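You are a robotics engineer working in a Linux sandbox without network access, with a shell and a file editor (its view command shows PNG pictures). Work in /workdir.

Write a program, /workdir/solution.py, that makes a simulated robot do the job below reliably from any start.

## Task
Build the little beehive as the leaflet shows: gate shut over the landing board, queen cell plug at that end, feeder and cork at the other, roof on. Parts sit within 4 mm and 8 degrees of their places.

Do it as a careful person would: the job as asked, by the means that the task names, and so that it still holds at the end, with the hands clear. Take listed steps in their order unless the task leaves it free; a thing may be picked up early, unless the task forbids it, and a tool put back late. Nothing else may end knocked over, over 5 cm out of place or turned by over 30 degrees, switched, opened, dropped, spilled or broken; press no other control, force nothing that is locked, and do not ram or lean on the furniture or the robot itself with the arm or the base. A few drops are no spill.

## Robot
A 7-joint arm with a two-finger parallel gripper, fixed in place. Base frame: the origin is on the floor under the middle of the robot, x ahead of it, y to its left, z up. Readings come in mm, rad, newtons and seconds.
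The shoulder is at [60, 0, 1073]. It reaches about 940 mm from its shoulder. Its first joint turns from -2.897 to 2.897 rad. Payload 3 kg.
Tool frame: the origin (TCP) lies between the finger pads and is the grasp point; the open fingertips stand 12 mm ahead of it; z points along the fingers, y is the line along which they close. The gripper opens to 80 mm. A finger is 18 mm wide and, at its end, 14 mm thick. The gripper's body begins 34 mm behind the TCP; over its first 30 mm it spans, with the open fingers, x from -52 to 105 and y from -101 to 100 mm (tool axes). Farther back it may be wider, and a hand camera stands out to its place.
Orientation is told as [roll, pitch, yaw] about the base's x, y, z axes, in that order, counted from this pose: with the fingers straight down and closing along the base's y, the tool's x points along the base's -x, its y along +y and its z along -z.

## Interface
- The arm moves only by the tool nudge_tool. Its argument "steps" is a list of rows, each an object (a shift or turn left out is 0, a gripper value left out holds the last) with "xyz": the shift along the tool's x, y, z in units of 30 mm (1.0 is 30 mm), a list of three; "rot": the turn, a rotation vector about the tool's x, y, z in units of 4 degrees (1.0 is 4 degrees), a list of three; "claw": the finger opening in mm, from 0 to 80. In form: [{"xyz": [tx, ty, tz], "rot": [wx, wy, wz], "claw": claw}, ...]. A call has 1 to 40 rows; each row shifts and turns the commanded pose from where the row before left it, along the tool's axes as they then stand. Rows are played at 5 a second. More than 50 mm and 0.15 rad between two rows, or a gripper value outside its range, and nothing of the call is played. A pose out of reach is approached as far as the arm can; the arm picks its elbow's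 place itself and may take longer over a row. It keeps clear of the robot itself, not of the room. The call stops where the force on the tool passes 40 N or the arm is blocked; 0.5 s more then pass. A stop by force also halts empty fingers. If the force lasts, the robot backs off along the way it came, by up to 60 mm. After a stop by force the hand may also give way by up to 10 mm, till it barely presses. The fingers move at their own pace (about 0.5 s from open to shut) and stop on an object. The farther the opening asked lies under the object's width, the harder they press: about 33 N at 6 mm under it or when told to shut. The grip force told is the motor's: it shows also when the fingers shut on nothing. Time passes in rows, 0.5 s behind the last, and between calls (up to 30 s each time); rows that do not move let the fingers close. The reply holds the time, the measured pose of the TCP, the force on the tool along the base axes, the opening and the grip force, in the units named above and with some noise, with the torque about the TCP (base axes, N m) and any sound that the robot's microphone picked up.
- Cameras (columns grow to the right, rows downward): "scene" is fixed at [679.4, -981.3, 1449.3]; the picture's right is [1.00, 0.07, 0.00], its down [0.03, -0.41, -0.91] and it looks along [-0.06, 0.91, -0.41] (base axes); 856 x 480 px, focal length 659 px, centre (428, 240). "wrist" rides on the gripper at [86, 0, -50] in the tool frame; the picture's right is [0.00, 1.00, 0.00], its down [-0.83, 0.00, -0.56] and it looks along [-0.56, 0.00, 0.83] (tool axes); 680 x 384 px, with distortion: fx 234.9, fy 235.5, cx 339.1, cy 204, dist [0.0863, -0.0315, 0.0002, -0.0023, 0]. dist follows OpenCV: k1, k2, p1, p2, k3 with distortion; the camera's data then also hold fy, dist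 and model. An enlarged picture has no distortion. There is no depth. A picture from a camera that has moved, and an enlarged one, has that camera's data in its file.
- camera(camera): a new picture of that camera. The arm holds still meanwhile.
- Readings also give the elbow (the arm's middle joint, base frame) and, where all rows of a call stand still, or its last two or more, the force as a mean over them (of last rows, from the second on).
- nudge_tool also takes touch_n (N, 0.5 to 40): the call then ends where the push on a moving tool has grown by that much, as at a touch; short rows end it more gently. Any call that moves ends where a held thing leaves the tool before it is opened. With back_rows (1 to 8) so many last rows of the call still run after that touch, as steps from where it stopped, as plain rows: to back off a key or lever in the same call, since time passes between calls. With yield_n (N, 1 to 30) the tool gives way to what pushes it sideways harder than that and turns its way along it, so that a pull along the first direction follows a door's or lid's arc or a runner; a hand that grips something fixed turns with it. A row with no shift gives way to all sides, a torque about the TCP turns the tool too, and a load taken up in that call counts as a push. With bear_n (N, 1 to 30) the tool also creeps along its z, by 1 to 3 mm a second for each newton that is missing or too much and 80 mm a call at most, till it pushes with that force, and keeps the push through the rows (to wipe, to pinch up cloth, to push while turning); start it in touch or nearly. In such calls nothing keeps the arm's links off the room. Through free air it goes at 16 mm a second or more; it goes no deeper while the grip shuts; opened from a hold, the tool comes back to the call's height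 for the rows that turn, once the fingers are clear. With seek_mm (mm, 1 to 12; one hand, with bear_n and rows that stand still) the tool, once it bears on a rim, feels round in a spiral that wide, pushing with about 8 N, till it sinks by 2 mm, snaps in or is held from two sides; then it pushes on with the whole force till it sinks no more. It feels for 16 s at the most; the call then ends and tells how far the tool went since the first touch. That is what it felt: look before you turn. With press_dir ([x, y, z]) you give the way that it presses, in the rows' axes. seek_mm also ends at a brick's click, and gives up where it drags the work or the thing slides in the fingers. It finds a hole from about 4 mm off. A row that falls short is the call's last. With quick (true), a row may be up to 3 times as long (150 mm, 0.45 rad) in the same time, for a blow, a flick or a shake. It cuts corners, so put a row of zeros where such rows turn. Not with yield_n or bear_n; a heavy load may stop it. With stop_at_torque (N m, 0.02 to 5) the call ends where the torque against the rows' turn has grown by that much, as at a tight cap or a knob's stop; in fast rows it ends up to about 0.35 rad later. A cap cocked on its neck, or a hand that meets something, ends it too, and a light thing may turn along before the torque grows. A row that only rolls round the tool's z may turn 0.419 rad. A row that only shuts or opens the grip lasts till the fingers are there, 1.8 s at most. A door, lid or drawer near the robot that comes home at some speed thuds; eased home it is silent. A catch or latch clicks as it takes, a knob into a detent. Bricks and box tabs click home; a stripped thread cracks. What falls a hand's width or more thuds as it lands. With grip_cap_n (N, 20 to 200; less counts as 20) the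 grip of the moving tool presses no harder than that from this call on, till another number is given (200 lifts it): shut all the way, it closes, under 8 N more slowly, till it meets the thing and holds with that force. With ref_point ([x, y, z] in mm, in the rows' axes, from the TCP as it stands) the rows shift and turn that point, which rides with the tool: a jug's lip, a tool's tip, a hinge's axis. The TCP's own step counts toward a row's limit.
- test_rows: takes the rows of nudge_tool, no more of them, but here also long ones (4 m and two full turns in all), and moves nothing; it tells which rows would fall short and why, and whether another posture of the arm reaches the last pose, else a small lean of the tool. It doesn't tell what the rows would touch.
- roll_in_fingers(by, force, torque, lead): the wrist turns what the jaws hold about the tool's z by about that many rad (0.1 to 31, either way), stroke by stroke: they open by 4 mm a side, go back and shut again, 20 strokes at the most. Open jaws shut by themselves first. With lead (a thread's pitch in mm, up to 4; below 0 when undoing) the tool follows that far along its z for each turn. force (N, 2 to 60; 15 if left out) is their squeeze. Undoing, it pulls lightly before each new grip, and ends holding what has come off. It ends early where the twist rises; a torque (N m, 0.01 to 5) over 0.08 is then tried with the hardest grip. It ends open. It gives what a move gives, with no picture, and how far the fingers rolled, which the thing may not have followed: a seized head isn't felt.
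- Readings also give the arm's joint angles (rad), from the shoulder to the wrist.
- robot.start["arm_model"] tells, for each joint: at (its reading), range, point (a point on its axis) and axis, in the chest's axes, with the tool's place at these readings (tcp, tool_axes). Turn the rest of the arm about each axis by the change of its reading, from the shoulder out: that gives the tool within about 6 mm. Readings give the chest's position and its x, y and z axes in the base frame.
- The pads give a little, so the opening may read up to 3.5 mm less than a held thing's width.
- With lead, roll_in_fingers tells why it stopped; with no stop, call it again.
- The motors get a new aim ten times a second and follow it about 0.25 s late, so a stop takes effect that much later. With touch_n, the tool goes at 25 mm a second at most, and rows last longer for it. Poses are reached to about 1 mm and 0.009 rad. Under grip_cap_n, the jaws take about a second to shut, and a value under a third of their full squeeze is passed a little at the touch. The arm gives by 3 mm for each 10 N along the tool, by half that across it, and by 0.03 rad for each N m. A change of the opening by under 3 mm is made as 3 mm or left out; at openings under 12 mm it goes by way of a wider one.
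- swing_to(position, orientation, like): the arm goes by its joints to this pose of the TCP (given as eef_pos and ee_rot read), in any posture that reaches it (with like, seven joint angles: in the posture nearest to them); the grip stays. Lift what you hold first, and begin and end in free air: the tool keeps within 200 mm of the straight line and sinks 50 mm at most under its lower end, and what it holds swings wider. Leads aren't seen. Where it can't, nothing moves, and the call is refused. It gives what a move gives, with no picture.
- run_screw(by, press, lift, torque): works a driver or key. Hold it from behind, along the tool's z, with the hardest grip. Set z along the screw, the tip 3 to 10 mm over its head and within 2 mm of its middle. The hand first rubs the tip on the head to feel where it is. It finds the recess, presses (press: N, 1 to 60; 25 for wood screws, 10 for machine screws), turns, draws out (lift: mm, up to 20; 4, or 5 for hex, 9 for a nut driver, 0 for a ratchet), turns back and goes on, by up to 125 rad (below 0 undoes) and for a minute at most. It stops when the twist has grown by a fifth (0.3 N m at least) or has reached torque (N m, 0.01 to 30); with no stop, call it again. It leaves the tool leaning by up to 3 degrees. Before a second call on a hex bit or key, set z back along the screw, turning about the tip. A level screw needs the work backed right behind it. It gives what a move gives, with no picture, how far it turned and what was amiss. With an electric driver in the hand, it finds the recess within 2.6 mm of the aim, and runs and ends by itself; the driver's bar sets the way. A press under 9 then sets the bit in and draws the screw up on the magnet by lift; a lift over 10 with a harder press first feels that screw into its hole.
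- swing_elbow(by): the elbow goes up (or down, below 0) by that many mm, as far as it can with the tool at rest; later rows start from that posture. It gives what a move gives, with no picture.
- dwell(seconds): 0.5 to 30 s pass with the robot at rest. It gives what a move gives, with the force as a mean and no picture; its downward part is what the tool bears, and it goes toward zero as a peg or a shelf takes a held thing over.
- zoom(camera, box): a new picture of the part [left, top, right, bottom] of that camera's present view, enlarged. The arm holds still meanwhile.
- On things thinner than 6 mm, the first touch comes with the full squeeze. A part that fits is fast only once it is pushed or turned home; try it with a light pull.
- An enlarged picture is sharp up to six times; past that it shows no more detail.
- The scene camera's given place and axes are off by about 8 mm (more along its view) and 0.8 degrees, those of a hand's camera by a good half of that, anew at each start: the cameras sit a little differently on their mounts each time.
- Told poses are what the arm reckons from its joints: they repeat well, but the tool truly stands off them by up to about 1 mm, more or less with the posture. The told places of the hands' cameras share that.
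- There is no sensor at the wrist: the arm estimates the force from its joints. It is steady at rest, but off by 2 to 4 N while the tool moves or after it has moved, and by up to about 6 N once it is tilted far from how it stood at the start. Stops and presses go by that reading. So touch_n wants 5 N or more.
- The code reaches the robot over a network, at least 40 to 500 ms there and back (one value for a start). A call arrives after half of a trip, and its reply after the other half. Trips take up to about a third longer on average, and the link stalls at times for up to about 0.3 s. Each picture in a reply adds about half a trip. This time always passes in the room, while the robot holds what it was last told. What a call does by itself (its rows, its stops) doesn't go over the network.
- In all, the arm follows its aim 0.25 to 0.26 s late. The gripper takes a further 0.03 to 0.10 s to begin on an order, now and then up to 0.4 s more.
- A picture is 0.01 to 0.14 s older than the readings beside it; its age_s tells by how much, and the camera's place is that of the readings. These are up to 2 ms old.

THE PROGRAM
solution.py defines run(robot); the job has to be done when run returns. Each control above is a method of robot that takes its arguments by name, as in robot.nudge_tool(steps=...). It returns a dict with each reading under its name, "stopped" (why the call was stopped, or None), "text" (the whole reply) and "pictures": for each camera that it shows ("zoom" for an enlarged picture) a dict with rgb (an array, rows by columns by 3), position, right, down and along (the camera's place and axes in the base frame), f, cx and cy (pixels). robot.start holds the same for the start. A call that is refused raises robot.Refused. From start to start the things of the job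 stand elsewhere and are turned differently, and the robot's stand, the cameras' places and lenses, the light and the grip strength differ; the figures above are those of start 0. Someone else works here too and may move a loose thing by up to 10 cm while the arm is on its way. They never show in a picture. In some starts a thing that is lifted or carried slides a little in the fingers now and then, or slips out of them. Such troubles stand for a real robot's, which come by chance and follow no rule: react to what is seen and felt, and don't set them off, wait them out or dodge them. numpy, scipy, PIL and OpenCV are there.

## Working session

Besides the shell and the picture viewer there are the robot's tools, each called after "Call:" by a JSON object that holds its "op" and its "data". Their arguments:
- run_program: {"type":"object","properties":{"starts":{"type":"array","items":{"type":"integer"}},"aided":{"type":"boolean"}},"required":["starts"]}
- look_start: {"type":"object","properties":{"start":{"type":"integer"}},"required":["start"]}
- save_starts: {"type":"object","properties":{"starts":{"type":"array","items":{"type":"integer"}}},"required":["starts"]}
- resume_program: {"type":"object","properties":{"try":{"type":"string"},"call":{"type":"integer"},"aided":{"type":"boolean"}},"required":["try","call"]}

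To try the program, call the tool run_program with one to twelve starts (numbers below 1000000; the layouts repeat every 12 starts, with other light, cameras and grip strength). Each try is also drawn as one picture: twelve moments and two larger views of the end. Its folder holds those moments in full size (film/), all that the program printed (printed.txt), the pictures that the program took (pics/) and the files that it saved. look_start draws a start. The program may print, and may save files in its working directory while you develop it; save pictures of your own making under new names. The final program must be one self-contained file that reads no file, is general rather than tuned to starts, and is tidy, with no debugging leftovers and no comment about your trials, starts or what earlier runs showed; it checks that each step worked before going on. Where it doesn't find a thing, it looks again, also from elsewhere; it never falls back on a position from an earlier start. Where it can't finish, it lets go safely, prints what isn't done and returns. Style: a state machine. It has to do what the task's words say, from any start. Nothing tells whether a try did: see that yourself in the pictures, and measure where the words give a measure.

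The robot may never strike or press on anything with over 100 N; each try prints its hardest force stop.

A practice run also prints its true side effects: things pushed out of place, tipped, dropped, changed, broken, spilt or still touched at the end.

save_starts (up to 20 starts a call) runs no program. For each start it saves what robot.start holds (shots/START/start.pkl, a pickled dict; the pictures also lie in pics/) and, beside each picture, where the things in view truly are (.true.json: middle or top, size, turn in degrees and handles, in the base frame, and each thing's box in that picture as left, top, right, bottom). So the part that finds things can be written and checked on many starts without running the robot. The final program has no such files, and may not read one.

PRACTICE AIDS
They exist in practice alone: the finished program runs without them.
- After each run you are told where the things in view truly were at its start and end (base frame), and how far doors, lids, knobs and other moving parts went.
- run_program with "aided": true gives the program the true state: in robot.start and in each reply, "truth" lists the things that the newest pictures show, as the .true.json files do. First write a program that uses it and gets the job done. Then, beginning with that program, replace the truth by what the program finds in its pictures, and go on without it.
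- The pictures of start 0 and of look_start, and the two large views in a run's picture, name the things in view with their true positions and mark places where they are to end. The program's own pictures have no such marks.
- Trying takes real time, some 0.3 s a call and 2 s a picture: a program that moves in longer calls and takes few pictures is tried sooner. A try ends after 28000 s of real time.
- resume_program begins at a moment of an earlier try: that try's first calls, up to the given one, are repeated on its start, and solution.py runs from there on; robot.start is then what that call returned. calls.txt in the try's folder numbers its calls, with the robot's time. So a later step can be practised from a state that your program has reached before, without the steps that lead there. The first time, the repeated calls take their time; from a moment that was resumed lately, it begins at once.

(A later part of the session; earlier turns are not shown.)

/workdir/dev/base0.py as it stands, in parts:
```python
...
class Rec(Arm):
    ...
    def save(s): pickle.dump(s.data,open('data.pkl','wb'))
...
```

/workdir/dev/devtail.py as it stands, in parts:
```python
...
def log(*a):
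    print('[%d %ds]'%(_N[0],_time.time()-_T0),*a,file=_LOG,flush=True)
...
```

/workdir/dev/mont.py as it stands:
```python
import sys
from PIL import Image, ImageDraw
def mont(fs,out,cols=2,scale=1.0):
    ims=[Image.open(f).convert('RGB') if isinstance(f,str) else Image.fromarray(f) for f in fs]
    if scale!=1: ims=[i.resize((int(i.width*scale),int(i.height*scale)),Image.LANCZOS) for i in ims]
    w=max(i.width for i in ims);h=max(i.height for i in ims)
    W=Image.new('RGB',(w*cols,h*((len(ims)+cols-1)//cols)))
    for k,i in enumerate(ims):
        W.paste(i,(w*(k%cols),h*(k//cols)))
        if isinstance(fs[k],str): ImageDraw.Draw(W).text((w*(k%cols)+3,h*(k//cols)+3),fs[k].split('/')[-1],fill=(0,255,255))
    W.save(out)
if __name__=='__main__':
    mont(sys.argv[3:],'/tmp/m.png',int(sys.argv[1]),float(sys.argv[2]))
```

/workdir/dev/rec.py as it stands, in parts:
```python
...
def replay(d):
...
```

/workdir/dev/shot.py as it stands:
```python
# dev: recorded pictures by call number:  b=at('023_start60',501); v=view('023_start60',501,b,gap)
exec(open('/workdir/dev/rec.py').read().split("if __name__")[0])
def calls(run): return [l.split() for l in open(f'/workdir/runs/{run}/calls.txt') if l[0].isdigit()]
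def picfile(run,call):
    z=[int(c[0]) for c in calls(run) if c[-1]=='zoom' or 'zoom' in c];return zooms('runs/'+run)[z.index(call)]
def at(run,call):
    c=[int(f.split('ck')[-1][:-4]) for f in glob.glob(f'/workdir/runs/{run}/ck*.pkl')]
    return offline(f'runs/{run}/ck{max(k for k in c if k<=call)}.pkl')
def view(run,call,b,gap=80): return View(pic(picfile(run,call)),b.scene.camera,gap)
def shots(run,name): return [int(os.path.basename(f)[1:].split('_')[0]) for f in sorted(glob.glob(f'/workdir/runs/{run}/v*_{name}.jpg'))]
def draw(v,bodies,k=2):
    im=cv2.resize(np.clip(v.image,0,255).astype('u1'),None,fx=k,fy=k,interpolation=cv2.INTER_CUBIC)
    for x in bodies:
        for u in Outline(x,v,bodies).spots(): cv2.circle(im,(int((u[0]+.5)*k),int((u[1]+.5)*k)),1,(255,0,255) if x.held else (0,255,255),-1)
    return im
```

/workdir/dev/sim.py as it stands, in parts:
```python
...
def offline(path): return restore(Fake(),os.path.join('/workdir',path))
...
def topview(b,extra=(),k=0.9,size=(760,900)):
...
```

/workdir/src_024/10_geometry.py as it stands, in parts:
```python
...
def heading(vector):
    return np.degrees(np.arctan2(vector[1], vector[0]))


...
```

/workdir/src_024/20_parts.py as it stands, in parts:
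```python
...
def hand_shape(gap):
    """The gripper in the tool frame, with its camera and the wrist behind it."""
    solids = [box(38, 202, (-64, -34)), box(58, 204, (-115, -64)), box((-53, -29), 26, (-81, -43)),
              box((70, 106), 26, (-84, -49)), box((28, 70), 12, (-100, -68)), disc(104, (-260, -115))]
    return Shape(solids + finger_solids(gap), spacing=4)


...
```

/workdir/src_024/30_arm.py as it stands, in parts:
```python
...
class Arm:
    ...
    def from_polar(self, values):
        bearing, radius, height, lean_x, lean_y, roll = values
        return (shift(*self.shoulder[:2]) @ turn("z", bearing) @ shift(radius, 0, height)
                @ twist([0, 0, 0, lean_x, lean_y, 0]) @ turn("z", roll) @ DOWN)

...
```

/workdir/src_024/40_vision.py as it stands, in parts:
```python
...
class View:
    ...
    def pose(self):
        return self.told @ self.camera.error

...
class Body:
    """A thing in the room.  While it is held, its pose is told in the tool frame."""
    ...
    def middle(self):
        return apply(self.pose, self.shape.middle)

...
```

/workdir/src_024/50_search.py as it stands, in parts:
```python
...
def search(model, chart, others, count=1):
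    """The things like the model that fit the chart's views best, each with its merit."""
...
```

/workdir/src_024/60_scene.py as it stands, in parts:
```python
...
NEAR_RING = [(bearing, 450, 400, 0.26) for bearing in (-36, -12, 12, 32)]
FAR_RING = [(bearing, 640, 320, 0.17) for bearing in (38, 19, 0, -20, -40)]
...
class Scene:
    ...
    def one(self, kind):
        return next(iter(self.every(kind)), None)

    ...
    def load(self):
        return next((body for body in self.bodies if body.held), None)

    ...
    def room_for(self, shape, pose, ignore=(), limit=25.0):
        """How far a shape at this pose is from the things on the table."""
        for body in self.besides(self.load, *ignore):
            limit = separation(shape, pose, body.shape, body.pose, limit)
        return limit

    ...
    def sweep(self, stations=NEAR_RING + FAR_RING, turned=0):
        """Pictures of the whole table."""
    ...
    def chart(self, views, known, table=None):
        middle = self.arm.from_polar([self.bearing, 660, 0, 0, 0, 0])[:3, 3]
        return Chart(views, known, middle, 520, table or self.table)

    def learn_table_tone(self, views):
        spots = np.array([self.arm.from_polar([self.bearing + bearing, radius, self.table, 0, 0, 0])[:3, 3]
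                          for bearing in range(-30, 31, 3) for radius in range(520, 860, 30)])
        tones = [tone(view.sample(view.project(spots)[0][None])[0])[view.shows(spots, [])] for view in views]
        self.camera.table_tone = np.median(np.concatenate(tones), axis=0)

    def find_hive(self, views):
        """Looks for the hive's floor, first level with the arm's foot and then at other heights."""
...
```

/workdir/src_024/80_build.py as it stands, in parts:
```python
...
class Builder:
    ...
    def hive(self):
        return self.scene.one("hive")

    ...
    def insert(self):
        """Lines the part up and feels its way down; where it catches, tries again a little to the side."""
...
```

```bash
cd /workdir && grep -n "" runs/024_start74/log.txt | sed -n '/STATE locate gate/,$p' | cut -d: -f2- | grep -v -e elbow -e "as was asked" -e "STATE \(locate\|plan\|carry\|release\|choose\|insert\)" | sed -e 's/ \+/ /g' -e 's/\[ /[/g' | cut -c1-190 | head -48
```

```text
[222 697s] sight gate 1.11 [0.27 -0.19 -0.09 -0.32 -0.18 1.03]
[223 703s] route hold [0. 2. 68. 78.39 78.39 -62.91] tool polar [33.45 398.89 759.69 -0. 0.02 113.16] berth None [51.4 785.21 759.03 0. -0. 98.6 ]
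[223 703s] STATE grasp gate
[226 709s] sight gate 1.21 [0.17 -3.26 -0.91 -2.33 -0.02 -1. ]
[229 714s] gap 35.4
[231 721s] stop: stopped in row 24: the force on the tool passed its limit at 40 N (the readings are from after the stop); the commanded pose is now the measured one [-0.1 2.5 0.2]
[231 721s] off [51.4 785.21 784.03 0. -0. 98.6 ] [0.27 -1.95 -105.77 0.23 -0.11 0.11] [17. 78. 110.] [1.01 1.03 -0.21 0.95 0.2 1.18 -1.79]
[231 721s] SETBACK the arm did not arrive (stopped in row 24: the force on the tool passed its limit at 40 N (the readings are from after the stop); the commanded pose is now the measured on
[231 721s] STATE recover gate
[235 731s] line 35 miss [1.04 5.84] [1.03 -2.9 -1.42 1.84 -0.25 -0.17] merit 0.80 grip [-0. 0.13 3.55 0.01 1.66 0.39] anchor 0.00 [0. 0. 0.]
[237 735s] line 35 miss [0.41 0.72] [0.39 0.08 -0.65 0.42 -0.23 -0.45] merit 0.80 grip [-0.01 0.14 3.54 0.18 1.66 0.43] anchor 0.00 [0. 0. 0.]
[239 737s] line 35 miss [0.18 0.62] [-0.1 -0.62 -0.88 -0.02 0.18 -0. ] merit 0.80 grip [-0.01 0.14 3.5 0.16 1.61 0.42] anchor 0.00 [0. 0. 0.]
[240 741s] down (0, 0) height -1.6 [0.5 0.4 1.3]
[243 745s] STATE recover gate
[255 769s] refind gate 1.15 [411. 208. 744.] [-0.05 0.97 0.22]
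[255 769s] refound [411.48 208.27 744.24] [-0.81 0.54 0.22]
[260 777s] sight gate 1.05 [0.01 -0.51 0.11 -0.25 0.02 2.04]
[261 783s] route hold [0. 2. 68. 78.39 78.39 -62.91] tool polar [33.29 399.54 759.63 0.01 -0.01 113.12] berth None [52.46 773.4 759.03 0. -0. 97.54]
[261 783s] STATE grasp gate
[265 789s] sight gate 1.23 [0.32 -2.75 -1.1 -2.26 -0.04 1.43]
[268 793s] gap 35.4
[270 800s] stop: stopped in row 26: the force on the tool passed its limit at 40 N (the readings are from after the stop); the commanded pose is now the measured one [2.2 -0.2 -1.5]
[270 800s] off [52.46 773.4 784.03 0. -0. 97.54] [0.84 -0.16 -23.07 -0.29 -0.11 -0.12] [29. 74. 111.] [1.18 1.14 -0.45 1.03 0.47 1.07 -1.89]
[270 800s] SETBACK the arm did not arrive (stopped in row 26: the force on the tool passed its limit at 40 N (the readings are from after the stop); the commanded pose is now the measured on
[270 800s] STATE recover gate
[275 813s] SLID
[275 813s] line 35 miss [1.08 4.33] [1.04 -4.32 0.43 -1.27 0.02 0.06] merit 0.87 grip [-0.3 0.18 4.27 0.21 -1.27 0.07] anchor 0.00 [0. 0. 0.]
[277 816s] line 35 miss [0.56 1.47] [0.51 -1.39 0.06 -0.53 0.03 -0.25] merit 0.85 grip [-0.23 0.15 4.01 0.26 -1.61 0.12] anchor 0.00 [0. 0. 0.]
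[279 818s] line 35 miss [0.1 0.51] [0. 0.31 -0.33 -0.11 -0.06 0.11] merit 0.80 grip [-0.25 0.15 4.1 0.26 -1.5 0.11] anchor 0.00 [0. 0. 0.]
[280 822s] off [33.04 400.43 763.28 0.01 0.03 113.76] [0.66 -0.39 -2.04 -0.11 0.04 -0.01] [386. 25. 93.] [0.91 0.36 -0.23 2.64 0.49 0.2 -2.36]
[280 822s] down (0, 0) height -1.0 [0.4 -1.4 0.2]
[283 824s] STATE recover gate
[298 846s] refind gate 1.15 [413. 208. 745.] [-0.03 0.97 0.22]
[298 846s] refound [412.65 207.53 745.29] [-0.81 0.54 0.22]
[303 853s] sight gate 1.07 [0.03 -0.92 -0.36 -0.06 0.03 1.89]
[304 860s] route hold [0. 2. 68. 78.39 78.39 -62.91] tool polar [33.07 400.44 759.71 0.01 0.01 113.48] berth None [52.34 773.6 759.03 0. -0. 97.66]
[304 860s] STATE grasp gate
[308 865s] sight gate 1.25 [0.24 -2.4 -0.81 -1.87 -0.1 -0.17]
[311 869s] gap 35.1
[313 876s] stop: stopped in row 26: the force on the tool passed its limit at 40 N (the readings are from after the stop); the commanded pose is now the measured one [-1.2 -1.1 -0.5]
[313 876s] off [52.34 773.6 784.03 0. -0. 97.66] [-0.68 -0.41 -18.67 -0.11 0. -0.17] [29. 74. 111.] [1.23 1.17 -0.55 1.03 0.58 1.08 -1.93]
[313 876s] SETBACK the arm did not arrive (stopped in row 26: the force on the tool passed its limit at 40 N (the readings are from after the stop); the commanded pose is now the measured on
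[313 876s] STATE recover gate
[318 888s] SLID
[318 888s] line 35 miss [0.88 10.83] [0.54 -10.73 -1. -4.75 0.17 0.3 ] merit 0.85 grip [-0.13 0.41 6.05 -0.22 -4.68 -0.13] anchor 0.00 [0. 0. 0.]
[320 890s] line 35 miss [0.12 2.34] [0.11 -2.28 -0.27 -0.86 -0.02 -0.21] merit 0.86 grip [-0.06 0.39 6.01 0.04 -4.77 -0.01] anchor 0.00 [0. 0. 0.]
[322 893s] line 35 miss [0.46 1.08] [0.45 -1.03 0.04 -0.6 -0.16 0.17] merit 0.87 grip [-0.04 0.37 5.99 0.03 -4.8 0.01] anchor 0.00 [0. 0. 0.]
[324 895s] line 35 miss [0.41 1.18] [0.4 -1.11 -0.06 -0.22 -0.08 -0.25] merit 0.85 grip [-0.05 0.39 6.05 0.11 -4.81 0.03] anchor 0.00 [0. 0. 0.]
```

```bash
cd /workdir && ./lgs 024_start76 "STATE locate roof" 30; echo; ./lgs 024_start81 "STATE locate cork" 22
```

```text
[661 1338s] STATE drag roof
[661 1340s] drag roof [10.54 810.54 781.75 0. -0.17 0. ] [-37.47 -21.4 0. ]
[664 1345s] sight roof 1.24 [0.41 0.28 0.4 -0.02 0.12 -0.1 ]
[672 1355s] sight roof 1.29 [4.93 -17.91 -1.51 0.16 -0.01 4.22]
[672 1355s] dragged [-18.71 -5.05 -0.04] [0.16 -0.01 4.22]
[672 1355s] STATE drag roof
[672 1358s] drag roof [10.46 788.54 781.46 -0. -0.09 -0. ] [-89.33 9.32 0. ]
[675 1361s] sight roof 1.26 [0.48 0.5 0.08 -0.1 -0.1 -0.03]
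[678 1364s] stop: stopped in row 1: the force on the tool passed its limit at 40 N (the readings are from after the stop); the commanded pose is now the measured one [0.9 -2.4
[683 1367s] sight roof 0.46 [12.35 15.86 -1.24 -0.2 0.1 11.26]
[683 1367s] SETBACK the roof is not where it was
[683 1367s] STATE recover roof
[694 1380s] refind roof 1.21 [906. 156. 766.] [-0. -0. 1.]
[694 1380s] refound [905.95 156.19 765.65] [-0. -0. 1.]
[694 1380s] STATE drag roof
[694 1382s] drag roof [10.47 788.59 780.19 -0. -0.09 -0. ] [-89.33 9.3 0. ]
[697 1387s] sight roof 1.26 [0.3 0.55 1.12 0.12 -0.04 -0.01]
[705 1397s] sight roof 1.26 [2.91 5.5 -1.08 -0.13 0.1 -1.53]
[705 1397s] dragged [-82.12 7.26 0.05] [-0.13 0.1 -1.53]
[706 1397s] route hold [0. 0. 43.5 0. 180. 0. ] tool polar [12.1 780.28 784.33 -0. -0. 110.22] berth hive [34.09 570.17 911.3 -0. 0. 103.3 ]
[706 1397s] STATE grasp roof
[709 1401s] sight roof 1.26 [0.98 0.68 -1.31 -0.03 -0.12 -0.02]
[712 1404s] gap 16.1
[717 1413s] line 50 miss [1.71 0.8 ] [-1.39 0.51 -0.53 0.18 0.2 0.18] merit 0.82 grip [0.26 -0.7 0.13 -0.11 0.07 0.06] anchor 0.00 [0. 0. 0.]
[719 1415s] line 50 miss [0.51 0.34] [-0.21 -0.06 -0.05 -0.14 -0.17 0.17] merit 0.82 grip [0.26 -0.71 0.13 -0.1 0.08 0.06] anchor 0.00 [0. 0. 0.]
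[721 1418s] line 50 miss [0.58 0.66] [0.29 0.39 0.03 -0.15 -0.16 0.16] merit 0.81 grip [0.26 -0.71 0.13 -0.1 0.08 0.06] anchor 0.00 [0. 0. 0.]
[723 1420s] line 50 miss [1.24 0.97] [-0.67 -0.44 0.5 0.16 0.19 -0.33] merit 0.82 grip [0.27 -0.7 0.13 -0.09 0.07 0.07] anchor 0.00 [0. 0. 0.]
[725 1422s] line 50 miss [0.74 0.7 ] [0.43 0.4 -0.37 -0.15 -0.17 0.18] merit 0.80 grip [0.27 -0.71 0.13 -0.09 0.07 0.06] anchor 0.00 [0. 0. 0.]
[726 1427s] down (0, 0) height 3.0 [-0.1 -1.6 0.3]
[729 1429s] STATE check roof

[498 1011s] sight cork 0.97 [0.4 0.16 -1.79 0.05 -0.18 1.81]
[498 1011s] STATE drag cork
[498 1011s] SETBACK there is no grip on the cork
[498 1011s] STATE recover cork
[509 1026s] refind cork 1.09 [494. -390. 773.] [0. 0. 1.]
[509 1026s] refound [494.14 -389.63 773.25] [-0. 0. 1.]
[514 1030s] sight cork 1.07 [0.01 -0.14 -0.3 0.16 -0.08 -0.46]
[515 1032s] route hold [0. 0. 14.5 -90. 155.88 0. ] tool polar [-41.9 583.18 784.45 0. -0.01 10.88] berth cover [-3.57 569.91 886.06 -0. 0. 34.53]
[515 1032s] STATE grasp cork
[518 1034s] sight cork 0.78 [-0.21 -0.08 0.37 0.02 -0.36 0.16]
[521 1037s] gap 19.3
[525 1044s] confirm hive 0.71 [0.14 -0.26 0.04]
[529 1047s] line 50 miss [0.05 0.76] [0.05 -0.67 -0.64 -0.63 0.17 0.04] merit 0.84 grip [0.46 0.29 0.28 0.06 0.74 -0.14] anchor 0.84 [0.29 -0.3 -0.02]
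[531 1050s] line 14 miss [0.53 0.46] [-0.45 0.45 -0.13 -0.17 0.43 0.19] merit 0.78 grip [0.48 0.29 0.27 -0.04 0.75 -0.3 ] anchor 0.79 [-0.28 0.14 -0. ]
[533 1052s] line 14 miss [0.01 0.58] [-0.01 -0.58 0.1 0.01 0. 0.04] merit 0.79 grip [0.46 0.29 0.27 -0.09 0.75 -0.16] anchor 0.78 [-0.11 -0.01 -0.02]
[535 1054s] line 14 miss [0.06 0.58] [-0.06 -0.58 0.11 0.02 0.03 -0.02] merit 0.80 grip [0.47 0.29 0.28 -0.11 0.74 -0.09] anchor 0.79 [-0.09 0.02 0. ]
[537 1056s] line 14 miss [0.35 0.43] [-0.34 0.43 0.06 -0.03 -0.03 0.03] merit 0.80 grip [0.45 0.29 0.29 -0.03 0.76 -0.15] anchor 0.77 [0.19 -0.04 0.04]
[539 1058s] line 14 miss [0.35 0.32] [-0.34 0.31 0.15 0.01 0.01 0.11] merit 0.81 grip [0.48 0.28 0.26 -0.1 0.74 -0.24] anchor 0.79 [-0.2 0.04 0. ]
[540 1062s] down (0, 0) height 0.5 [-2.4 -1.5 6.6]
[543 1065s] STATE check cork
[548 1071s] confirm hive 0.71 [-0.29 0.44 -0.02]
[548 1072s] measure [0.71 0.68 0.68 0.68] [0.43 0.61 0.25] 0.1
```

```bash
cd /workdir && ls runs/024_start74/ck* | tr '\n' ' '; grep -e "table" -e "found" runs/024_start74/log.txt | cut -c1-900 | tail -22 | grep -v found | head -2; cat > /tmp/t1.py <<'EOF'
exec(open('/workdir/dev/gdry.py').read().split("if __name__")[0])
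c=sorted(int(f.split('ck')[-1][:-4]) for f in glob.glob('/workdir/runs/024_start74/ck*.pkl'))
b=offline('runs/024_start74/ck%d.pkl'%max(k for k in c if k<222))
t=b.arm.from_polar([52.46,773.4,784+23,0,0,97.5])
cv2.imwrite('/tmp/top.png',topview(b,[(hand_shape(36),t,(0,0,255),'h')],k=.75,size=(620,1000)))
print(b.scene.one('easel') and b.scene.one('easel').middle)
EOF
python3 /tmp/t1.py; python3 dev/mont.py 2 0.6 /tmp/top.png runs/024_start74/film/$(ls runs/024_start74/film | sed -n 5p); ls runs/024_start74/film
```

```text
runs/024_start74/ck105.pkl runs/024_start74/ck158.pkl runs/024_start74/ck184.pkl runs/024_start74/ck217.pkl runs/024_start74/ck403.pkl runs/024_start74/ck440.pkl runs/024_start74/ck474.pkl runs/024_start74/ck502.pkl runs/024_start74/ck557.pkl runs/024_start74/ck595.pkl runs/024_start74/ck635.pkl runs/024_start74/ck693.pkl runs/024_start74/ck72.pkl runs/024_start74/ck731.pkl runs/024_start74/ck755.pkl [72 393s]   table 735.3227302068432 739.8906582863526 [('hive', array([548., 398., 818.])), ('roof', array([836., 241., 762.])), ('side', array([314., 513., 786.])), ('side', array([364., 563., 786.])), ('blue', array([413., 613., 799.])), ('entrance', array([250., 449., 800.])), ('frame', array([187., 634., 778.])), ('frame', array([141., 587., 779.])), ('frame', array([233., 680., 779.])), ('feeder', array([366., 841., 777.])), ('wall rack', array([328., 527., 745.])), ('frame rack', array([211., 657., 746.])), ('cover', array([679., 106., 744.])), ('cover', array([628., 275., 743.])), ('block', array([604.,  96., 750.])), ('stand', array([487., 219., 748.])), ('gate', array([410., 209., 740.])), ('plug', array([498., 175., 746.])), ('cork', array([626.,  74., 767.]))]
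[72 395s] CHECKPOINT 72 0 table 739.9
None
00_0s.png
01_36s.png
02_103s.png
03_144s.png
04_232s.png
05_331s.png
06_528s.png
07_729s.png
08_948s.png
09_1107s.png
10_1292s.png
11_1494s.png
```

View /tmp/m.png

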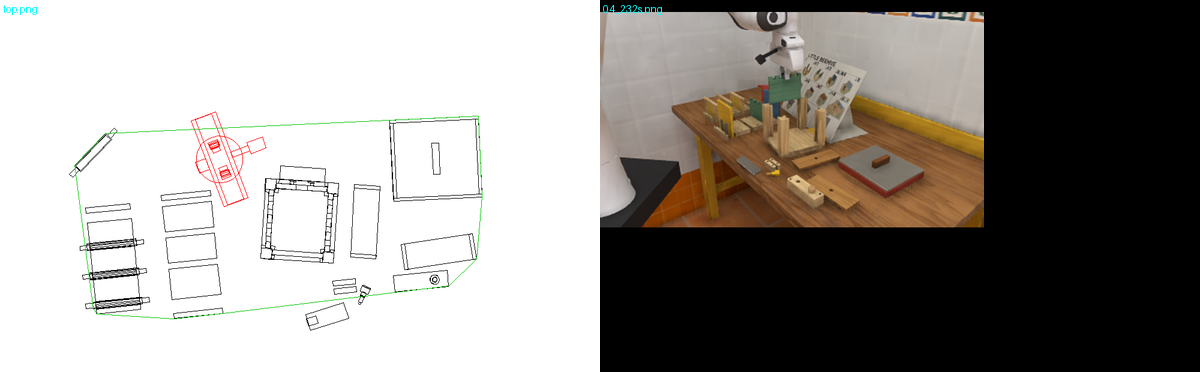

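```bash
cd /workdir && cat dev/rec.py; python3 - <<'EOF'
import pickle,glob
for r in sorted(glob.glob('/workdir/runs/02[34]_*')):
    c=sorted(int(f.split('ck')[-1][:-4]) for f in glob.glob(r+'/ck*.pkl'))
    d=pickle.load(open(f'{r}/ck{c[0]}.pkl','rb'));print(r[-2:],[p[:3,3].round() for k,p,_ in d['bodies'] if k in('easel','leaflet')],len(d['bodies']),end=' | ')
EOF
head -40 runs/024_start74/log.txt | grep -v -e found -e elbow | cut -c1-150
```

```text
# dev: replay a run's survey from its recorded pictures:  python3 dev/rec.py runs/019_start44 ...
exec(open('/workdir/dev/sim.py').read())
import json
KIND={'hive floor':'hive','notched side wall':'side','blue end wall':'blue','entrance wall':'entrance','wax frame':'frame','red feeder':'feeder','entrance gate':'gate','cover board':'cover','queen cell plug':'plug','cork stopper':'cork','hive roof':'roof'}
def pic(path):
    d=json.load(open(path[:-4]+'.json'));d['rgb']=np.array(_Im.open(path).convert('RGB'));return d
def zooms(d): return sorted(glob.glob(os.path.join('/workdir',d,'pics/*_zoom.png')),key=lambda f:int(os.path.basename(f).split('_')[0]))
def first_ck(d):
    c=sorted(glob.glob(os.path.join('/workdir',d,'ck*.pkl')),key=lambda f:int(f.split('ck')[-1][:-4]));return c[0] if c else None
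def replay(d):
    b=offline(first_ck(d) or first_ck('runs/019_start44'));sc=b.scene;sc.bodies=[];sc.outposts=[];sc.camera.error=np.eye(4);sc.table=740.
    p=pic(os.path.join('/workdir',d,'pics/000_scene.png'));eye,along=np.array(p['position']),np.array(p['along'])
    sc.bearing=heading(eye+along*(860-eye[2])/along[2]-sc.arm.shoulder)
    Z=iter(zooms(d));nxt=lambda:View(pic(next(Z)),sc.camera,80)
    sc.arm.fingers=lambda *a,**k:None
    sc.sweep=lambda stations=NEAR_RING+FAR_RING,turned=0:[nxt() for _ in stations]
    sc.views_of=lambda body,rolls,*a,**k:[nxt() for _ in rolls]
    sc.touch_table=lambda:740.;sc.look_closer=lambda:None
    return b
def compare(b,d):
    k=int(d.split('start')[1])%12
    T=json.load(open(glob.glob(f'/workdir/shots/{k}/pics/*scene.true.json')[0]))['things'];bad=[]
    for t in T:
        if t['name'] not in KIND: continue
        c=[x for x in b.scene.every(KIND[t['name']])]
        if not c: bad.append((t['name'],'missing'));continue
        x=min(c,key=lambda x:np.linalg.norm(x.middle-t['centre']));e=x.middle-t['centre']
        if x.kind=='hive': e[2]-=5
        tilt=angle_between(x.pose[:3,2],UP);yaw=(heading(x.pose[:3,0])-t['yaw']+90)%180-90
        if x.kind in('gate','entrance','hive'): yaw=(heading(x.pose[:3,0])-t['yaw']+180)%360-180
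        if np.linalg.norm(e)>4.5 or abs(tilt-t['tilt'])>4 or (abs(yaw)>4 and x.kind not in('cork','plug')): bad.append((x.kind,e.round(),round(tilt),t['tilt'],round(yaw)))
    h=inv(shift(*b.hive.middle[:2])@turn('z',heading(b.hive.middle-b.arm.shoulder)))
    print(d[-11:],'table %.1f'%b.scene.table,'stand',[x.middle.round() for x in b.scene.every('stand')],'leaf',[(x.middle.round(),round(heading(x.pose[:3,0]))) for x in b.scene.every('easel')],bad,flush=True)
if __name__=='__main__':
    import resource
    for d in sys.argv[1:]:
        b=replay(d);t0=time.time();FO=[];log=lambda *a:FO.append('%s %.2f'%a[1:3]) if a[0]=='  found' and (a[2]<.9 or a[1] in('gate','stand','plug','cork')) else None
        b.scene.survey();compare(b,d);_BASE[0]=1000+int(d.split('start')[1])%12;checkpoint(b);os.system('mkdir -p /workdir/dev/L; mv /tmp/ck%d.pkl /workdir/dev/L/'%_BASE[0]);print('  ',*FO,'   %.0fs %dMB'%(time.time()-t0,resource.getrusage(0).ru_maxrss/1024))
60 [array([715., 538., 745.])] 20 | 61 [array([654., 605., 745.])] 20 | 62 [array([552., 584., 744.])] 20 | 63 [array([753., 480., 746.])] 20 | 64 [array([689., 502., 742.])] 20 | 65 [array([613., 527., 746.])] 20 | 66 [array([815., 499., 753.])] 20 | 67 [array([715., 463., 745.])] 20 | 68 [array([789., 470., 744.])] 20 | 69 [array([862.,  49., 753.])] 20 | 70 [array([815., 486., 742.])] 20 | 71 [array([641., 644., 746.])] 20 | 72 [array([718., 537., 744.])] 20 | 73 [array([654., 606., 746.])] 20 | 74 [] 19 | 75 [array([752., 480., 746.])] 20 | 76 [array([688., 500., 746.])] 20 | 77 [array([613., 527., 745.])] 20 | 78 [] 19 | 79 [array([715., 468., 754.])] 20 | 80 [array([790., 471., 746.])] 20 | 81 [array([859.,  47., 743.])] 20 | 82 [array([814., 484., 746.])] 20 | 83 [array([643., 643., 746.])] 20 | [0 0s] STATE survey None
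[35 271s]   confirm hive 0.13 [0.47 0.9  2.29]
[35 271s] SETBACK the hive is not where it was
[35 271s] STATE recover None
[36 272s] STATE survey None
```

```bash
cd /workdir && cat > /tmp/t2.py <<'EOF'
exec(open('/workdir/dev/rec.py').read().split("if __name__")[0])
ims=[]
for d,skip in (('runs/024_start78',0),('runs/024_start74',14),('runs/024_start79',0),('runs/024_start77',0)):
    b=replay(d);sc=b.scene
    if skip: sc.sweep([0]*skip)
    views=sc.sweep(NEAR_RING);sc.learn_table_tone(views);hive=sc.find_hive(views);sc.bodies,sc.table,sc.bearing=[hive],hive.pose[2,3],heading(hive.middle-sc.arm.shoulder)
    views+=sc.sweep(FAR_RING);sc.learn_table_tone(views)
    R=search(Body('leaflet'),sc.chart(views,[hive]),[hive],3)
    print(d,[(round(m,2),x.middle.round(),round(heading(x.pose[:3,0])),round(sc.room_for(x.shape,x.pose))) for m,x in R])
    if len(ims)<6: ims+=[cv2.resize(views[k].image.clip(0,255).astype('u1'),None,fx=.6,fy=.6) for k in (2,5,6)]
_Im.fromarray(np.vstack([np.hstack(ims[:3]),np.hstack(ims[3:6])])).save('/tmp/m.png')
EOF
python3 /tmp/t2.py
```

```text
runs/024_start78 [(np.float64(0.46), array([869., 546., 859.]), -49, 25), (0.38, array([812., 372., 863.]), 128, 25), (np.float64(0.29), array([759., 446., 857.]), 131, 25)]
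runs/024_start74 [(np.float64(0.97), array([612., 622., 882.]), -55, 6), (np.float64(0.53), array([580., 668., 877.]), -55, 13), (np.float64(0.42), array([551., 717., 878.]), -55, 14)]
runs/024_start79 [(0.91, array([748., 534., 885.]), -31, 25), (np.float64(0.52), array([655., 592., 883.]), -32, 25), (np.float64(0.47), array([704., 567., 882.]), -32, 25)]
runs/024_start77 [(1.03, array([672., 586., 867.]), -43, 25), (np.float64(-0.04), array([611., 525., 868.]), 138, 25)]
```

View /tmp/m.png

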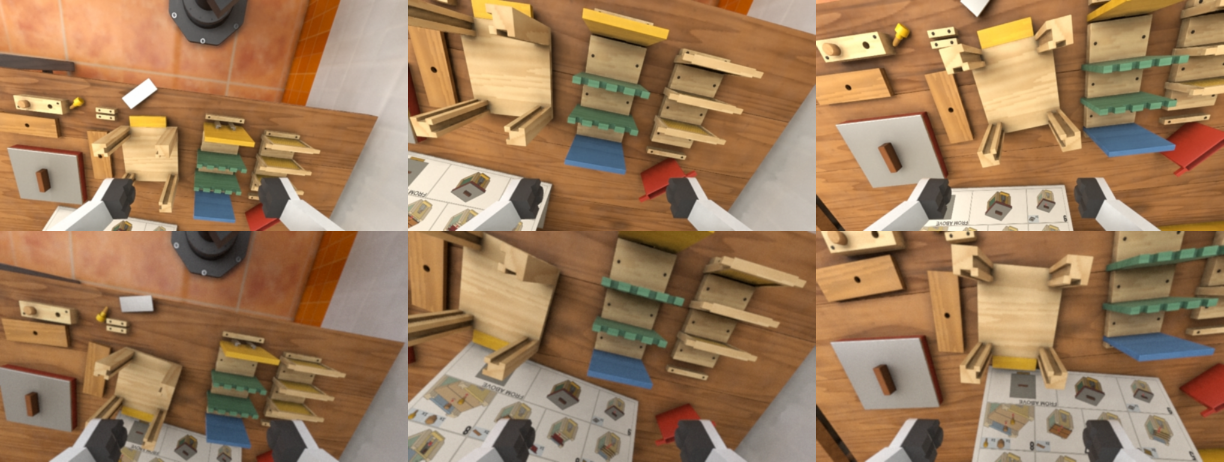

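```bash
cd /workdir && grep -E "^\[(66[4-9]|67[0-9]) " runs/024_start76/log.txt | sed -e 's/ \+/ /g' | cut -c1-230; sed -n '/^67[5-9] /p' runs/024_start76/calls.txt; grep -h -e "dragged" -e "  drag " runs/024_*/log.txt | sed -e 's/ \+/ /g' | cut -d' ' -f3- | cut -c1-90 | paste - - | cut -c1-170
```

```text
[664 1345s] sight roof 1.24 [ 0.41 0.28 0.4 -0.02 0.12 -0.1 ]
[666 1347s] stop: stopped in row 6: the force on the tool changed by as much as was asked; the commanded pose now lies on the row's line, as far along as the tool got [-0.3 -0.7 2.6]
[666 1347s] off [ 10.54 810.54 775.75 0. -0.17 0. ] [-1.44 0.57 -6.7 0.08 0.09 -0.17] [ 23. 64. 119.] [ 0.19 1.18 -0.01 0.98 0.01 0.81 -0.01]
[672 1355s] sight roof 1.29 [ 4.93 -17.91 -1.51 0.16 -0.01 4.22]
[672 1355s] dragged [-18.71 -5.05 -0.04] [ 0.16 -0.01 4.22]
[672 1355s] STATE plan roof
[672 1355s] STATE drag roof
[672 1358s] drag roof [ 10.46 788.54 781.46 -0. -0.09 -0. ] [-89.33 9.32 0. ]
[675 1361s] sight roof 1.26 [ 0.48 0.5 0.08 -0.1 -0.1 -0.03]
[677 1363s] stop: stopped in row 7: the force on the tool changed by as much as was asked; the commanded pose now lies on the row's line, as far along as the tool got [ 0.9 -2.5 1.7]
[677 1363s] off [ 10.46 788.54 775.46 -0. -0.09 -0. ] [-0.05 0.4 -6.96 -0. 0.24 -0.02] [ 29. 68. 119.] [ 0.18 1.13 -0. 1.05 0. 0.88 -0. ]
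[678 1364s] stop: stopped in row 1: the force on the tool passed its limit at 40 N (the readings are from after the stop); the commanded pose is now the measured one [ 0.9 -2.4 2.7]
[678 1364s] off [ 12.53 702.84 782.46 -0. -0.09 -2.07] [-85.44 -24.93 8.04 -0. 0.24 -0.02] [115. 52. 117.] [ 0.18 1.13 -0. 1.04 0. 0.88 -0. ]
675 1109.7 s zoom
676 1111.0 s nudge_tool
677 1113.0 s nudge_tool
678 1113.6 s nudge_tool
679 1114.5 s nudge_tool
drag roof [ 21.08 811.94 781.19 0. -0.17 0. ] [-76.62 -26.26 0. ]	dragged [-66.63 -21.61 -0.1 ] [0.09 0.21 0.61]
drag cover [ 25.82 630.99 767.69 0. -0. 90. ] [-10.33 -64.23 0. ]	dragged [ -8.68 -61.77 0.61] [-0.18 0.1 -4.15]
drag cover [ 19.87 766.1 768.17 -0. -0. -15. ] [-38.31 -74.44 0. ]	dragged [-36.74 -72.4 -0.12] [ 0.19 -0.03 -0. ]
drag roof [ 11.72 802.94 781.52 0. -0.17 0. ] [-41.42 -1.81 0. ]	dragged [-37.5 -1.72 -0.32] [ 0.04 0.25 -0.22]
drag roof [ 12.02 768.21 780.36 -0. -0. -0. ] [-64.39 9.29 0. ]	dragged [-60.65 8.63 0.05] [ 0.05 0.08 -0.56]
drag plug [ 21.18 553.85 778.31 0.35 0.34 88.85] [31.87 2.92 0. ]	drag plug [ 21.25 550.66 778.3 0.35 0.34 88.85] [31.85 3.05 0. ]
dragged [ 4.53 1.14 -0.08] [-0.4 0.12 -0.31]	drag plug [ 21.11 555.62 778.31 0.35 0.34 88.86] [31.84 3.23 0. ]
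dragged [ 3.24 1.58 -0.05] [-1.03 0.29 0.58]	drag plug [ 21. 559.68 778.41 0.35 0.34 88.87] [31.82 3.38 0. ]
dragged [-1.56 2.45 -0.02] [-0. 0.58 -0.23]	drag plug [ 21.18 559.69 778.32 0.35 0.34 88.87] [31.81 3.46 0. ]
dragged [-0. 2.63 0.12] [-0.24 -0.07 0.03]	drag plug [ 21.14 561.06 778.49 0.35 0.34 88.87] [31.84 3.19 0. ]
dragged [-2.96 2.39 0.03] [-0.02 0.2 -0.4 ]	drag plug [ 21.2 559.5 778.36 0.35 0.34 88.87] [31.84 3.22 0. ]
drag plug [ 21.02 559.61 778.31 0.35 0.34 88.87] [31.84 3.16 0. ]	dragged [ 8.51 1.74 -0.08] [-0.45 0.22 -0.11]
drag roof [ 10.54 810.54 781.75 0. -0.17 0. ] [-37.47 -21.4 0. ]	dragged [-18.71 -5.05 -0.04] [ 0.16 -0.01 4.22]
drag roof [ 10.46 788.54 781.46 -0. -0.09 -0. ] [-89.33 9.32 0. ]	drag roof [ 10.47 788.59 780.19 -0. -0.09 -0. ] [-89.33 9.3 0. ]
dragged [-82.12 7.26 0.05] [-0.13 0.1 -1.53]	drag cover [ 28.93 649.62 768.17 0. 0. 90. ] [ 15.09 -63.28 0. ]
dragged [ 15.6 -60.02 -0.08] [-0.07 -0.03 0.89]	drag roof [ 14.66 823.43 782.01 0. -0.26 0. ] [-58.8 -23.1 0. ]
dragged [-53.39 -20.11 0. ] [0.03 0.1 0.97]	drag cover [ 25.83 681.81 767.89 0. 0. 105. ] [52.13 92.32 0. ]
dragged [53.18 92.51 0.03] [-0.13 0.08 -0.15]	drag cover [ 30.29 772.22 767.93 -0. -0. -0. ] [-7.7 -8.55 0. ]
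dragged [-5.89 -7.32 0.01] [-0.06 0.01 -0.12]	drag cover [ 17.12 676.8 768.35 0. -0. 90. ] [ 18.03 -48.16 0. ]
dragged [ 18.07 -42.9 0. ] [-0.15 -0.02 3.4 ]	drag plug [ 12.53 502.09 772.54 0. -0. 28.45] [-11.07 -20.16 0. ]
dragged [-4.31 -8.38 -0.6 ] [ 0.02 -0.3 0.13]	drag roof [ 10.95 787.51 781.13 0. -0.09 0. ] [-79.96 -22.84 0. ]
dragged [-77.78 -23.93 -0.4 ] [ 0.07 0.45 -0.05]	drag gate [-21.65 536.59 767.76 0. -0. 75.23] [-27.41 -38.69 0. ]
dragged [-25.97 -38.18 0.48] [2.3 0.87 3.07]	drag roof [-35.4 797.64 780.82 0. -0.09 0. ] [-42.08 41.91 0. ]
dragged [-39.28 39.78 0.04] [ 0.14 -0.04 -0.4 ]	drag roof [ 11.73 805.62 781.99 0. -0.17 0. ] [ 10.98 -62.29 0. ]
dragged [ 6.22 -25.55 -0.23] [-0.03 0.08 10.49]	drag cover [ 19.24 747.18 768.61 0. 0. 105. ] [-27.68 -99.06 0. ]
dragged [-26.17 -97.79 0.03] [-0.23 0.02 -0.08]	drag roof [ 10.1 803.05 782.34 -0. -0.17 -0. ] [-77.87 -17.44 0. ]
dragged [-47.9 -11.36 -0.78] [ 0.03 -0.09 0.53]	drag roof [ 9.82 753.56 780.71 -0. -0. -0. ] [-47.56 -10.88 0. ]
dragged [-42.29 -10.33 -0.28] [-0. -0.39 0.17]	drag gate [ 29.43 591.11 768.5 0. -0. 74.95] [ 41.36 -30.57 0. ]
dragged [ 42.68 -29.23 0.74] [1.86 0.64 1.35]	drag roof [ 17.71 824.88 782.5 -0. -0.26 -0. ] [-62.24 -7.5 0. ]
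dragged [-57.02 -7.87 -0.58] [ 0.11 0.08 -0.64]	drag roof [ 18.4 769.75 780.83 -0. -0. -0. ] [-58.95 -18.97 0. ]
dragged [-53.78 -23.64 -0.16] [-0.07 0.05 -4.61]	
```

```bash
cd /workdir && for r in runs/02[034]_*; do grep -n "left the tool;" $r/log.txt | grep stop: | cut -d: -f1 | while read n; do echo "== $r $(sed -n "${n}p" $r/log.txt | cut -c1-45) $(head -$n $r/log.txt | grep STATE | tail -1 | cut -d' ' -f3-)"; head -$n $r/log.txt | grep "route hold" | tail -1 | sed -e 's/ \+/ /g' | cut -d']' -f3 ; sed -n "$((n+1))p" $r/log.txt | sed -e 's/ \+/ /g' | cut -d']' -f2-3; tail -n +$n $r/log.txt | grep -m1 refound | sed -e 's/ \+/ /g'; done; done 2>/dev/null | paste - - - - | head -0; for r in runs/02[034]_*; do python3 - $r <<'EOF'
import sys,re
L=open(sys.argv[1]+'/log.txt').read().split('\n');T={l.split()[0]:l.split()[1] for l in open(sys.argv[1]+'/calls.txt')}
for i,l in enumerate(L):
    if 'stop:' in l and 'left the tool' in l:
        st=[x for x in L[:i] if 'STATE' in x][-1].split('STATE')[1];g=[x for x in L[:i] if '  gap' in x][-1];c=re.findall(r'\d+',l)[0];c0=re.findall(r'\d+',g)[0]
        ro=[x for x in L[:i] if 'route hold' in x][-1].split('tool polar')[1].split(']')[0]
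        off=L[i+1].split('off')[-1].split(']')[:2]
        rf=[x for x in L[i:i+12] if 'refound' in x or 'not in sight' in x][:1]
        print(sys.argv[1][-2:],st,re.findall(r'row \d+',l),'dt %.1f'%(float(T[c])-float(T[c0])),' '.join((ro[:22]+' -> '+off[0][:24]+' off '+off[1][:28]+str([x.split(']',1)[1][:40] for x in rf])).split()))
EOF
done
```

```text
58  grasp blue wall ['row 3'] dt 1.2 [ 47.59 735.1 850.47 -> [ 47.51 733.93 885.65 off [-0.8 1.37 -0.06 -0.05 0[' refound [558.57 539.5 803.67] [ 0. ']
59  carry third frame ['row 8'] dt 3.7 [ 73.68 742.95 825.59 -> [ 44.52 576.09 972.07 off [-274.26 -44.31 -29.17 [' SETBACK the frame is not in sight']
60  grasp first side wall ['row 3'] dt 1.4 [ 53.73 547.89 838.89 -> [ 53.63 548.19 873.43 off [0.18 0.27 0.53 0.17 0.03 0[' refound [381.59 445.31 790.42] [ 0. -']
62  carry second frame ['row 4'] dt 3.2 [ 78.78 646.2 825.28 -> [ 42.47 582.87 971.38 off [-370.8 109.05 11.24 [' refound [173.06 646.23 784.01] [-0. ']
62  grasp third frame ['row 3'] dt 1.5 [ 75.81 701.08 824.97 -> [ 75.76 700.57 859.44 off [ 0.28 0.91 0.14 -0.02 0[' refound [229.82 681.97 782.57] [-0. ']
63  carry queen cell plug ['row 4'] dt 2.9 [ 18.29 500.26 755.17 -> [ 13.37 680.24 780.23 off [ 188.11 -1.24 -112.97 [' refound [528.04 158.8 750.65] [ 0.98']
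72  carry gate ['row 29'] dt 7.8 [ 16.86 649.92 761.08 -> [ 35.11 679.36 1007.5 off [ 12. 5.59 -10.95 -0.0[' refound [687.27 12.27 744.32] [ 0.71']
74  grasp second side wall ['row 3'] dt 1.5 [ 61.68 639.34 838.09 -> [ 61.61 638.81 872.8 off [ 0.66 0.3 -0.2 0.06 -0[' refound [363.95 561.76 789.86] [ 0. -']
75  grasp first side wall ['row 3'] dt 1.4 [ 48.44 544.24 838.89 -> [ 48.38 544.18 873.15 off [-0.83 1.51 -0.36 0.24 -0[' refound [419.61 409.55 789.98] [-0. -']
75  recover first cover ['row 1'] dt 2.2 [ 3.3 758.42 757.29 -> [ 3.28 758.76 928.3 off [ -0.93 0.9 133.7 0.1[' refound [817.3 43.78 747.55] [ 0. -']
80  carry first frame ['row 5'] dt 3.6 [ 68.62 516.65 826.23 -> [ 33.57 712.09 994.83 off [217.38 353.03 -3.77 0.2[' SETBACK the frame is not in sight']
82  grasp first frame ['row 3'] dt 1.2 [ 66.57 562.02 826.28 -> [ 66.57 562.71 860.3 off [ 1.4 0.04 0.21 -0.03 -0[' refound [286.63 512.41 783.69] [0. 0.']
83  carry first frame ['row 1'] dt 1.9 [ 79.29 632.49 826.41 -> [ 44.13 620.1 994.66 off [-352.38 139.38 124.64 [' refound [178.66 621.43 783.08] [-0.01']
```

```bash
cd /workdir && python3 - <<'EOF'
import sys; sys.path.insert(0,'dev')
exec(open('dev/shot.py').read())
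fs=[picfile('024_start80',c) for c in [int(c[0]) for c in calls('024_start80') if 'zoom' in c and 214<int(c[0])<226][1:4]]
fs+=[picfile('024_start72',c) for c in [int(c[0]) for c in calls('024_start72') if 'zoom' in c and 223<int(c[0])<236][0:3]]
print(fs)
os.system('python3 /workdir/dev/mont.py 3 0.7 '+' '.join(fs))
EOF
```

```text
['/workdir/runs/024_start80/pics/256_zoom.png', '/workdir/runs/024_start80/pics/258_zoom.png', '/workdir/runs/024_start80/pics/260_zoom.png', '/workdir/runs/024_start72/pics/261_zoom.png', '/workdir/runs/024_start72/pics/265_zoom.png', '/workdir/runs/024_start72/pics/267_zoom.png']
```

View /tmp/m.png

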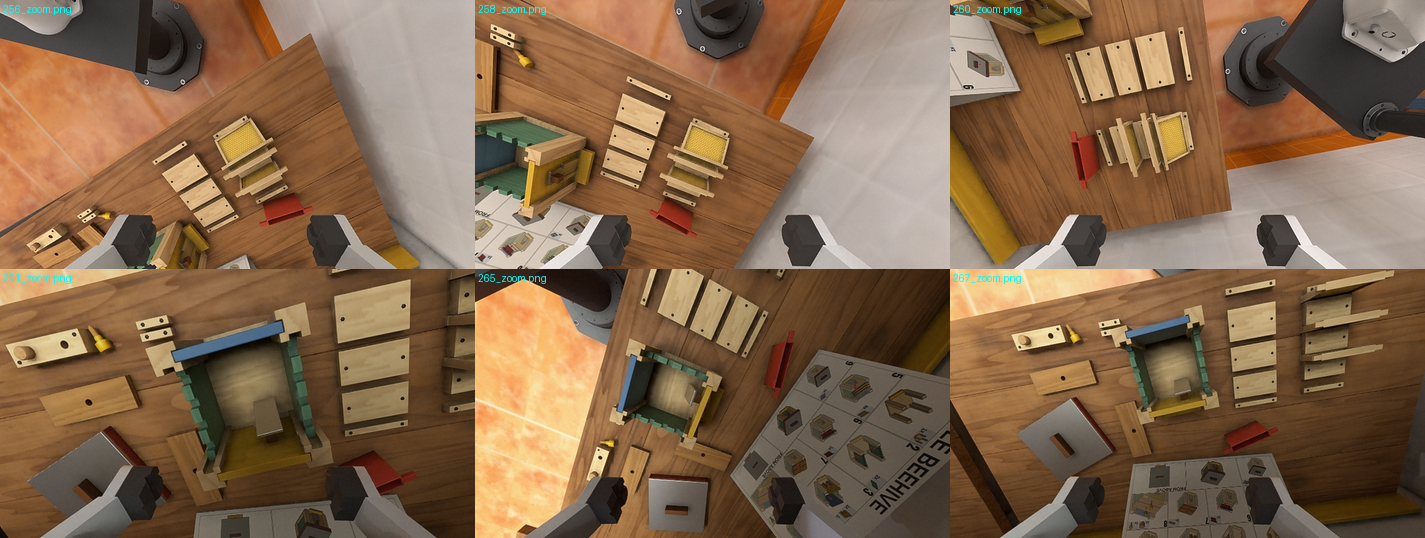

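```bash
cd /workdir && python3 - <<'EOF'
import glob,re
import numpy as np
for r in sorted(glob.glob('runs/02[034]_*')):
    L=open(r+'/log.txt').read().split('\n');st='';seen=False
    for i,l in enumerate(L):
        if 'STATE carry' in l: st=l.split('STATE carry')[1];seen=False
        if '  gap' in l: gap=l.split('gap')[1]
        if '  line' in l and 'grip' in l and not seen:
            g=np.array(l.split('grip [')[1].split(']')[0].split(),float)
            if np.abs(g[:3]).max()>2.6 or np.abs(g[3:]).max()>3: print(r[-2:],st,gap,g.round(1),l.split('merit')[1][:5]);seen=True
EOF
```

```text
48  gate  35.3 [-3.2 -0.2  0.4  0.1  1.8  0.1]  0.71
51  gate  35.2 [  4.7   0.1  -2.2  -0.  -10.3   0. ]  0.83
51  gate  35.2 [-0.   0.1 -0.4  0.9  3.1  0.1]  0.68
54  gate  35.0 [-0.1 -0.2 -0.5 -0.5 -3.  -0.1]  0.75
56  gate  15.4 [ 2.4 -0.6 -4.3  0.  -7.9  0.4]  0.87
57  gate  35.1 [ 3.4 -0.5 -4.5 -0.8 -1.1  0.9]  0.85
57  feeder  20.0 [-0.5 -0.3 -2.6 -0.8  0.5  0.2]  0.60
57  feeder  20.0 [-0.5 -0.3 -2.9 -0.8  0.7  0.2]  0.60
60  gate  35.2 [ 0.7  0.  -2.7 -0.3  0.8 -0.1]  0.70
60  cork  19.6 [ 0.6  0.1  0.6 -0.  -9.3  0. ]  0.56
60  cork  19.6 [-4.6  0.  -0.6 -0.8  5.6  0.3]  0.42
62  gate  35.3 [ 1.   0.6 -2.8  0.8 -2.5 -0.6]  0.86
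62  second frame  13.2 [17.2  0.6  0.8 -0.2  0.8 -0. ]  0.79
62  first cover  56.3 [-0.8  0.6  1.   0.1  3.4 -0.2]  0.82
63  gate  35.5 [ 2.2  0.1 -3.  -0.1  1.2  0. ]  0.85
63  feeder  19.6 [-2.8 -0.   2.8  0.   4.5  0.6]  0.80
63  queen cell plug  18.7 [-12.4  -0.3  11.5   0.1  -2.   -0.1]  0.97
63  queen cell plug  18.7 [-11.   -0.2  12.7   0.1  -0.9   0.1]  0.95
64  queen cell plug  18.6 [-2.8 -0.4  3.6  0.1 -0.   0.2]  0.65
64  cork  19.5 [ 0.6 -0.3  0.2  0.5 -9.9 -0. ]  0.67
64  cork  19.5 [-2.5 -0.1  0.1  0.3  3.2 -0.3]  0.48
64  cork  19.5 [-2.6 -0.5 -0.3 -0.1  6.8  0.6]  0.49
66  gate  35.3 [-2.9  0.1  0.5  0.2  1.1 -0. ]  0.67
66  queen cell plug  18.7 [-5.1  0.5  2.6  0.5  0.2 -0.1]  0.58
66  queen cell plug  18.5 [-4.2  0.5  3.9  0.3  0.9 -0.2]  0.56
66  cork  19.5 [  0.8   0.3   0.5  -0.2 -10.2  -0.2]  0.55
66  cork  19.5 [-2.1  0.4 -0.3  0.   3.1 -0.6]  0.42
67  first frame  13.2 [ 0.  -0.5  3.1  0.2 -3.3  0.1]  0.83
67  queen cell plug  18.8 [-2.  -0.4  2.8 -0.   1.1 -0.3]  0.56
67  cork  19.5 [ -0.1  -0.3   0.7   0.4 -10.8   0.1]  0.60
69  gate  35.3 [ 1.4  0.4 -3.   0.8 -0.9 -0.7]  0.88
69  third frame  13.2 [ 0.   0.4  3.3 -0.1 -0.9 -0.2]  0.83
69  second cover  56.3 [ 0.4  0.3  1.   0.  -4.  -0.1]  0.80
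69  cork  19.5 [ 1.1  0.1 -0.2 -0.2 -9.6  0. ]  0.65
71  gate  35.2 [ 1.8  0.5 -2.9  1.2 -0.2 -0. ]  0.85
71  cork  19.4 [-0.5  0.5  0.  -0.  -8.7  0.2]  0.55
72  first side wall  10.5 [-0.6 -0.5  6.6 -0.2  0.4 -0. ]  0.87
72  gate  35.4 [ 1.4 -0.3  1.2 -0.2 -4.7  0.1]  0.92
74  gate  35.4 [-0.   0.1  3.6  0.   1.7  0.4]  0.80
74  gate  35.4 [-0.3  0.2  4.3  0.2 -1.3  0.1]  0.87
74  gate  35.1 [-0.1  0.4  6.  -0.2 -4.7 -0.1]  0.85
74  first frame  13.2 [-0.1  0.4  2.9  0.1 -0.5 -0. ]  0.87
74  third frame  13.2 [-0.1  0.4  4.1 -0.2  0.2  0.1]  0.88
74  feeder  19.5 [ 0.3  0.2  4.3  0.6 -0.4  0.2]  0.57
75  second side wall  10.5 [-0.1  0.3  5.9 -0.2  0.1  0. ]  0.85
75  blue wall  10.9 [-0.9  0.4  2.7 -0.  -0.9 -0. ]  0.91
75  second frame  13.2 [-0.5  0.3  6.   0.2 -0.6  0.1]  0.84
78  feeder  19.2 [ 0.9  0.2 -3.6  0.2  0.1  0.1]  0.74
78  queen cell plug  18.6 [-0.8 -0.1  3.7  0.4 -3.8  0.2]  0.76
78  cork  19.4 [ 1.1 -0.2 -3.5  0.4 -0.3 -0.2]  0.83
79  gate  35.2 [ 0.  -0.1  3.2  0.2  0.2  0.1]  0.74
79  gate  35.2 [ 2.6 -0.2 -3.8 -0.4 -1.5  0.6]  0.86
81  gate  35.1 [-3.   0.2  2.8  0.2  2.9  0.1]  0.77
82  second cover  56.6 [ 0.8  0.3  6.2  0.3 -0.4  0. ]  0.69
83  first side wall  10.4 [-0.2 -0.5  2.6 -0.5  0.1 -0.1]  0.81
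83  second frame  13.2 [ 0.5 -0.5  7.6  0.1 -0.8  0.1]  0.80
83  feeder  19.6 [-0.1 -0.4  3.  -0.3  0.1  0. ]  0.53
```

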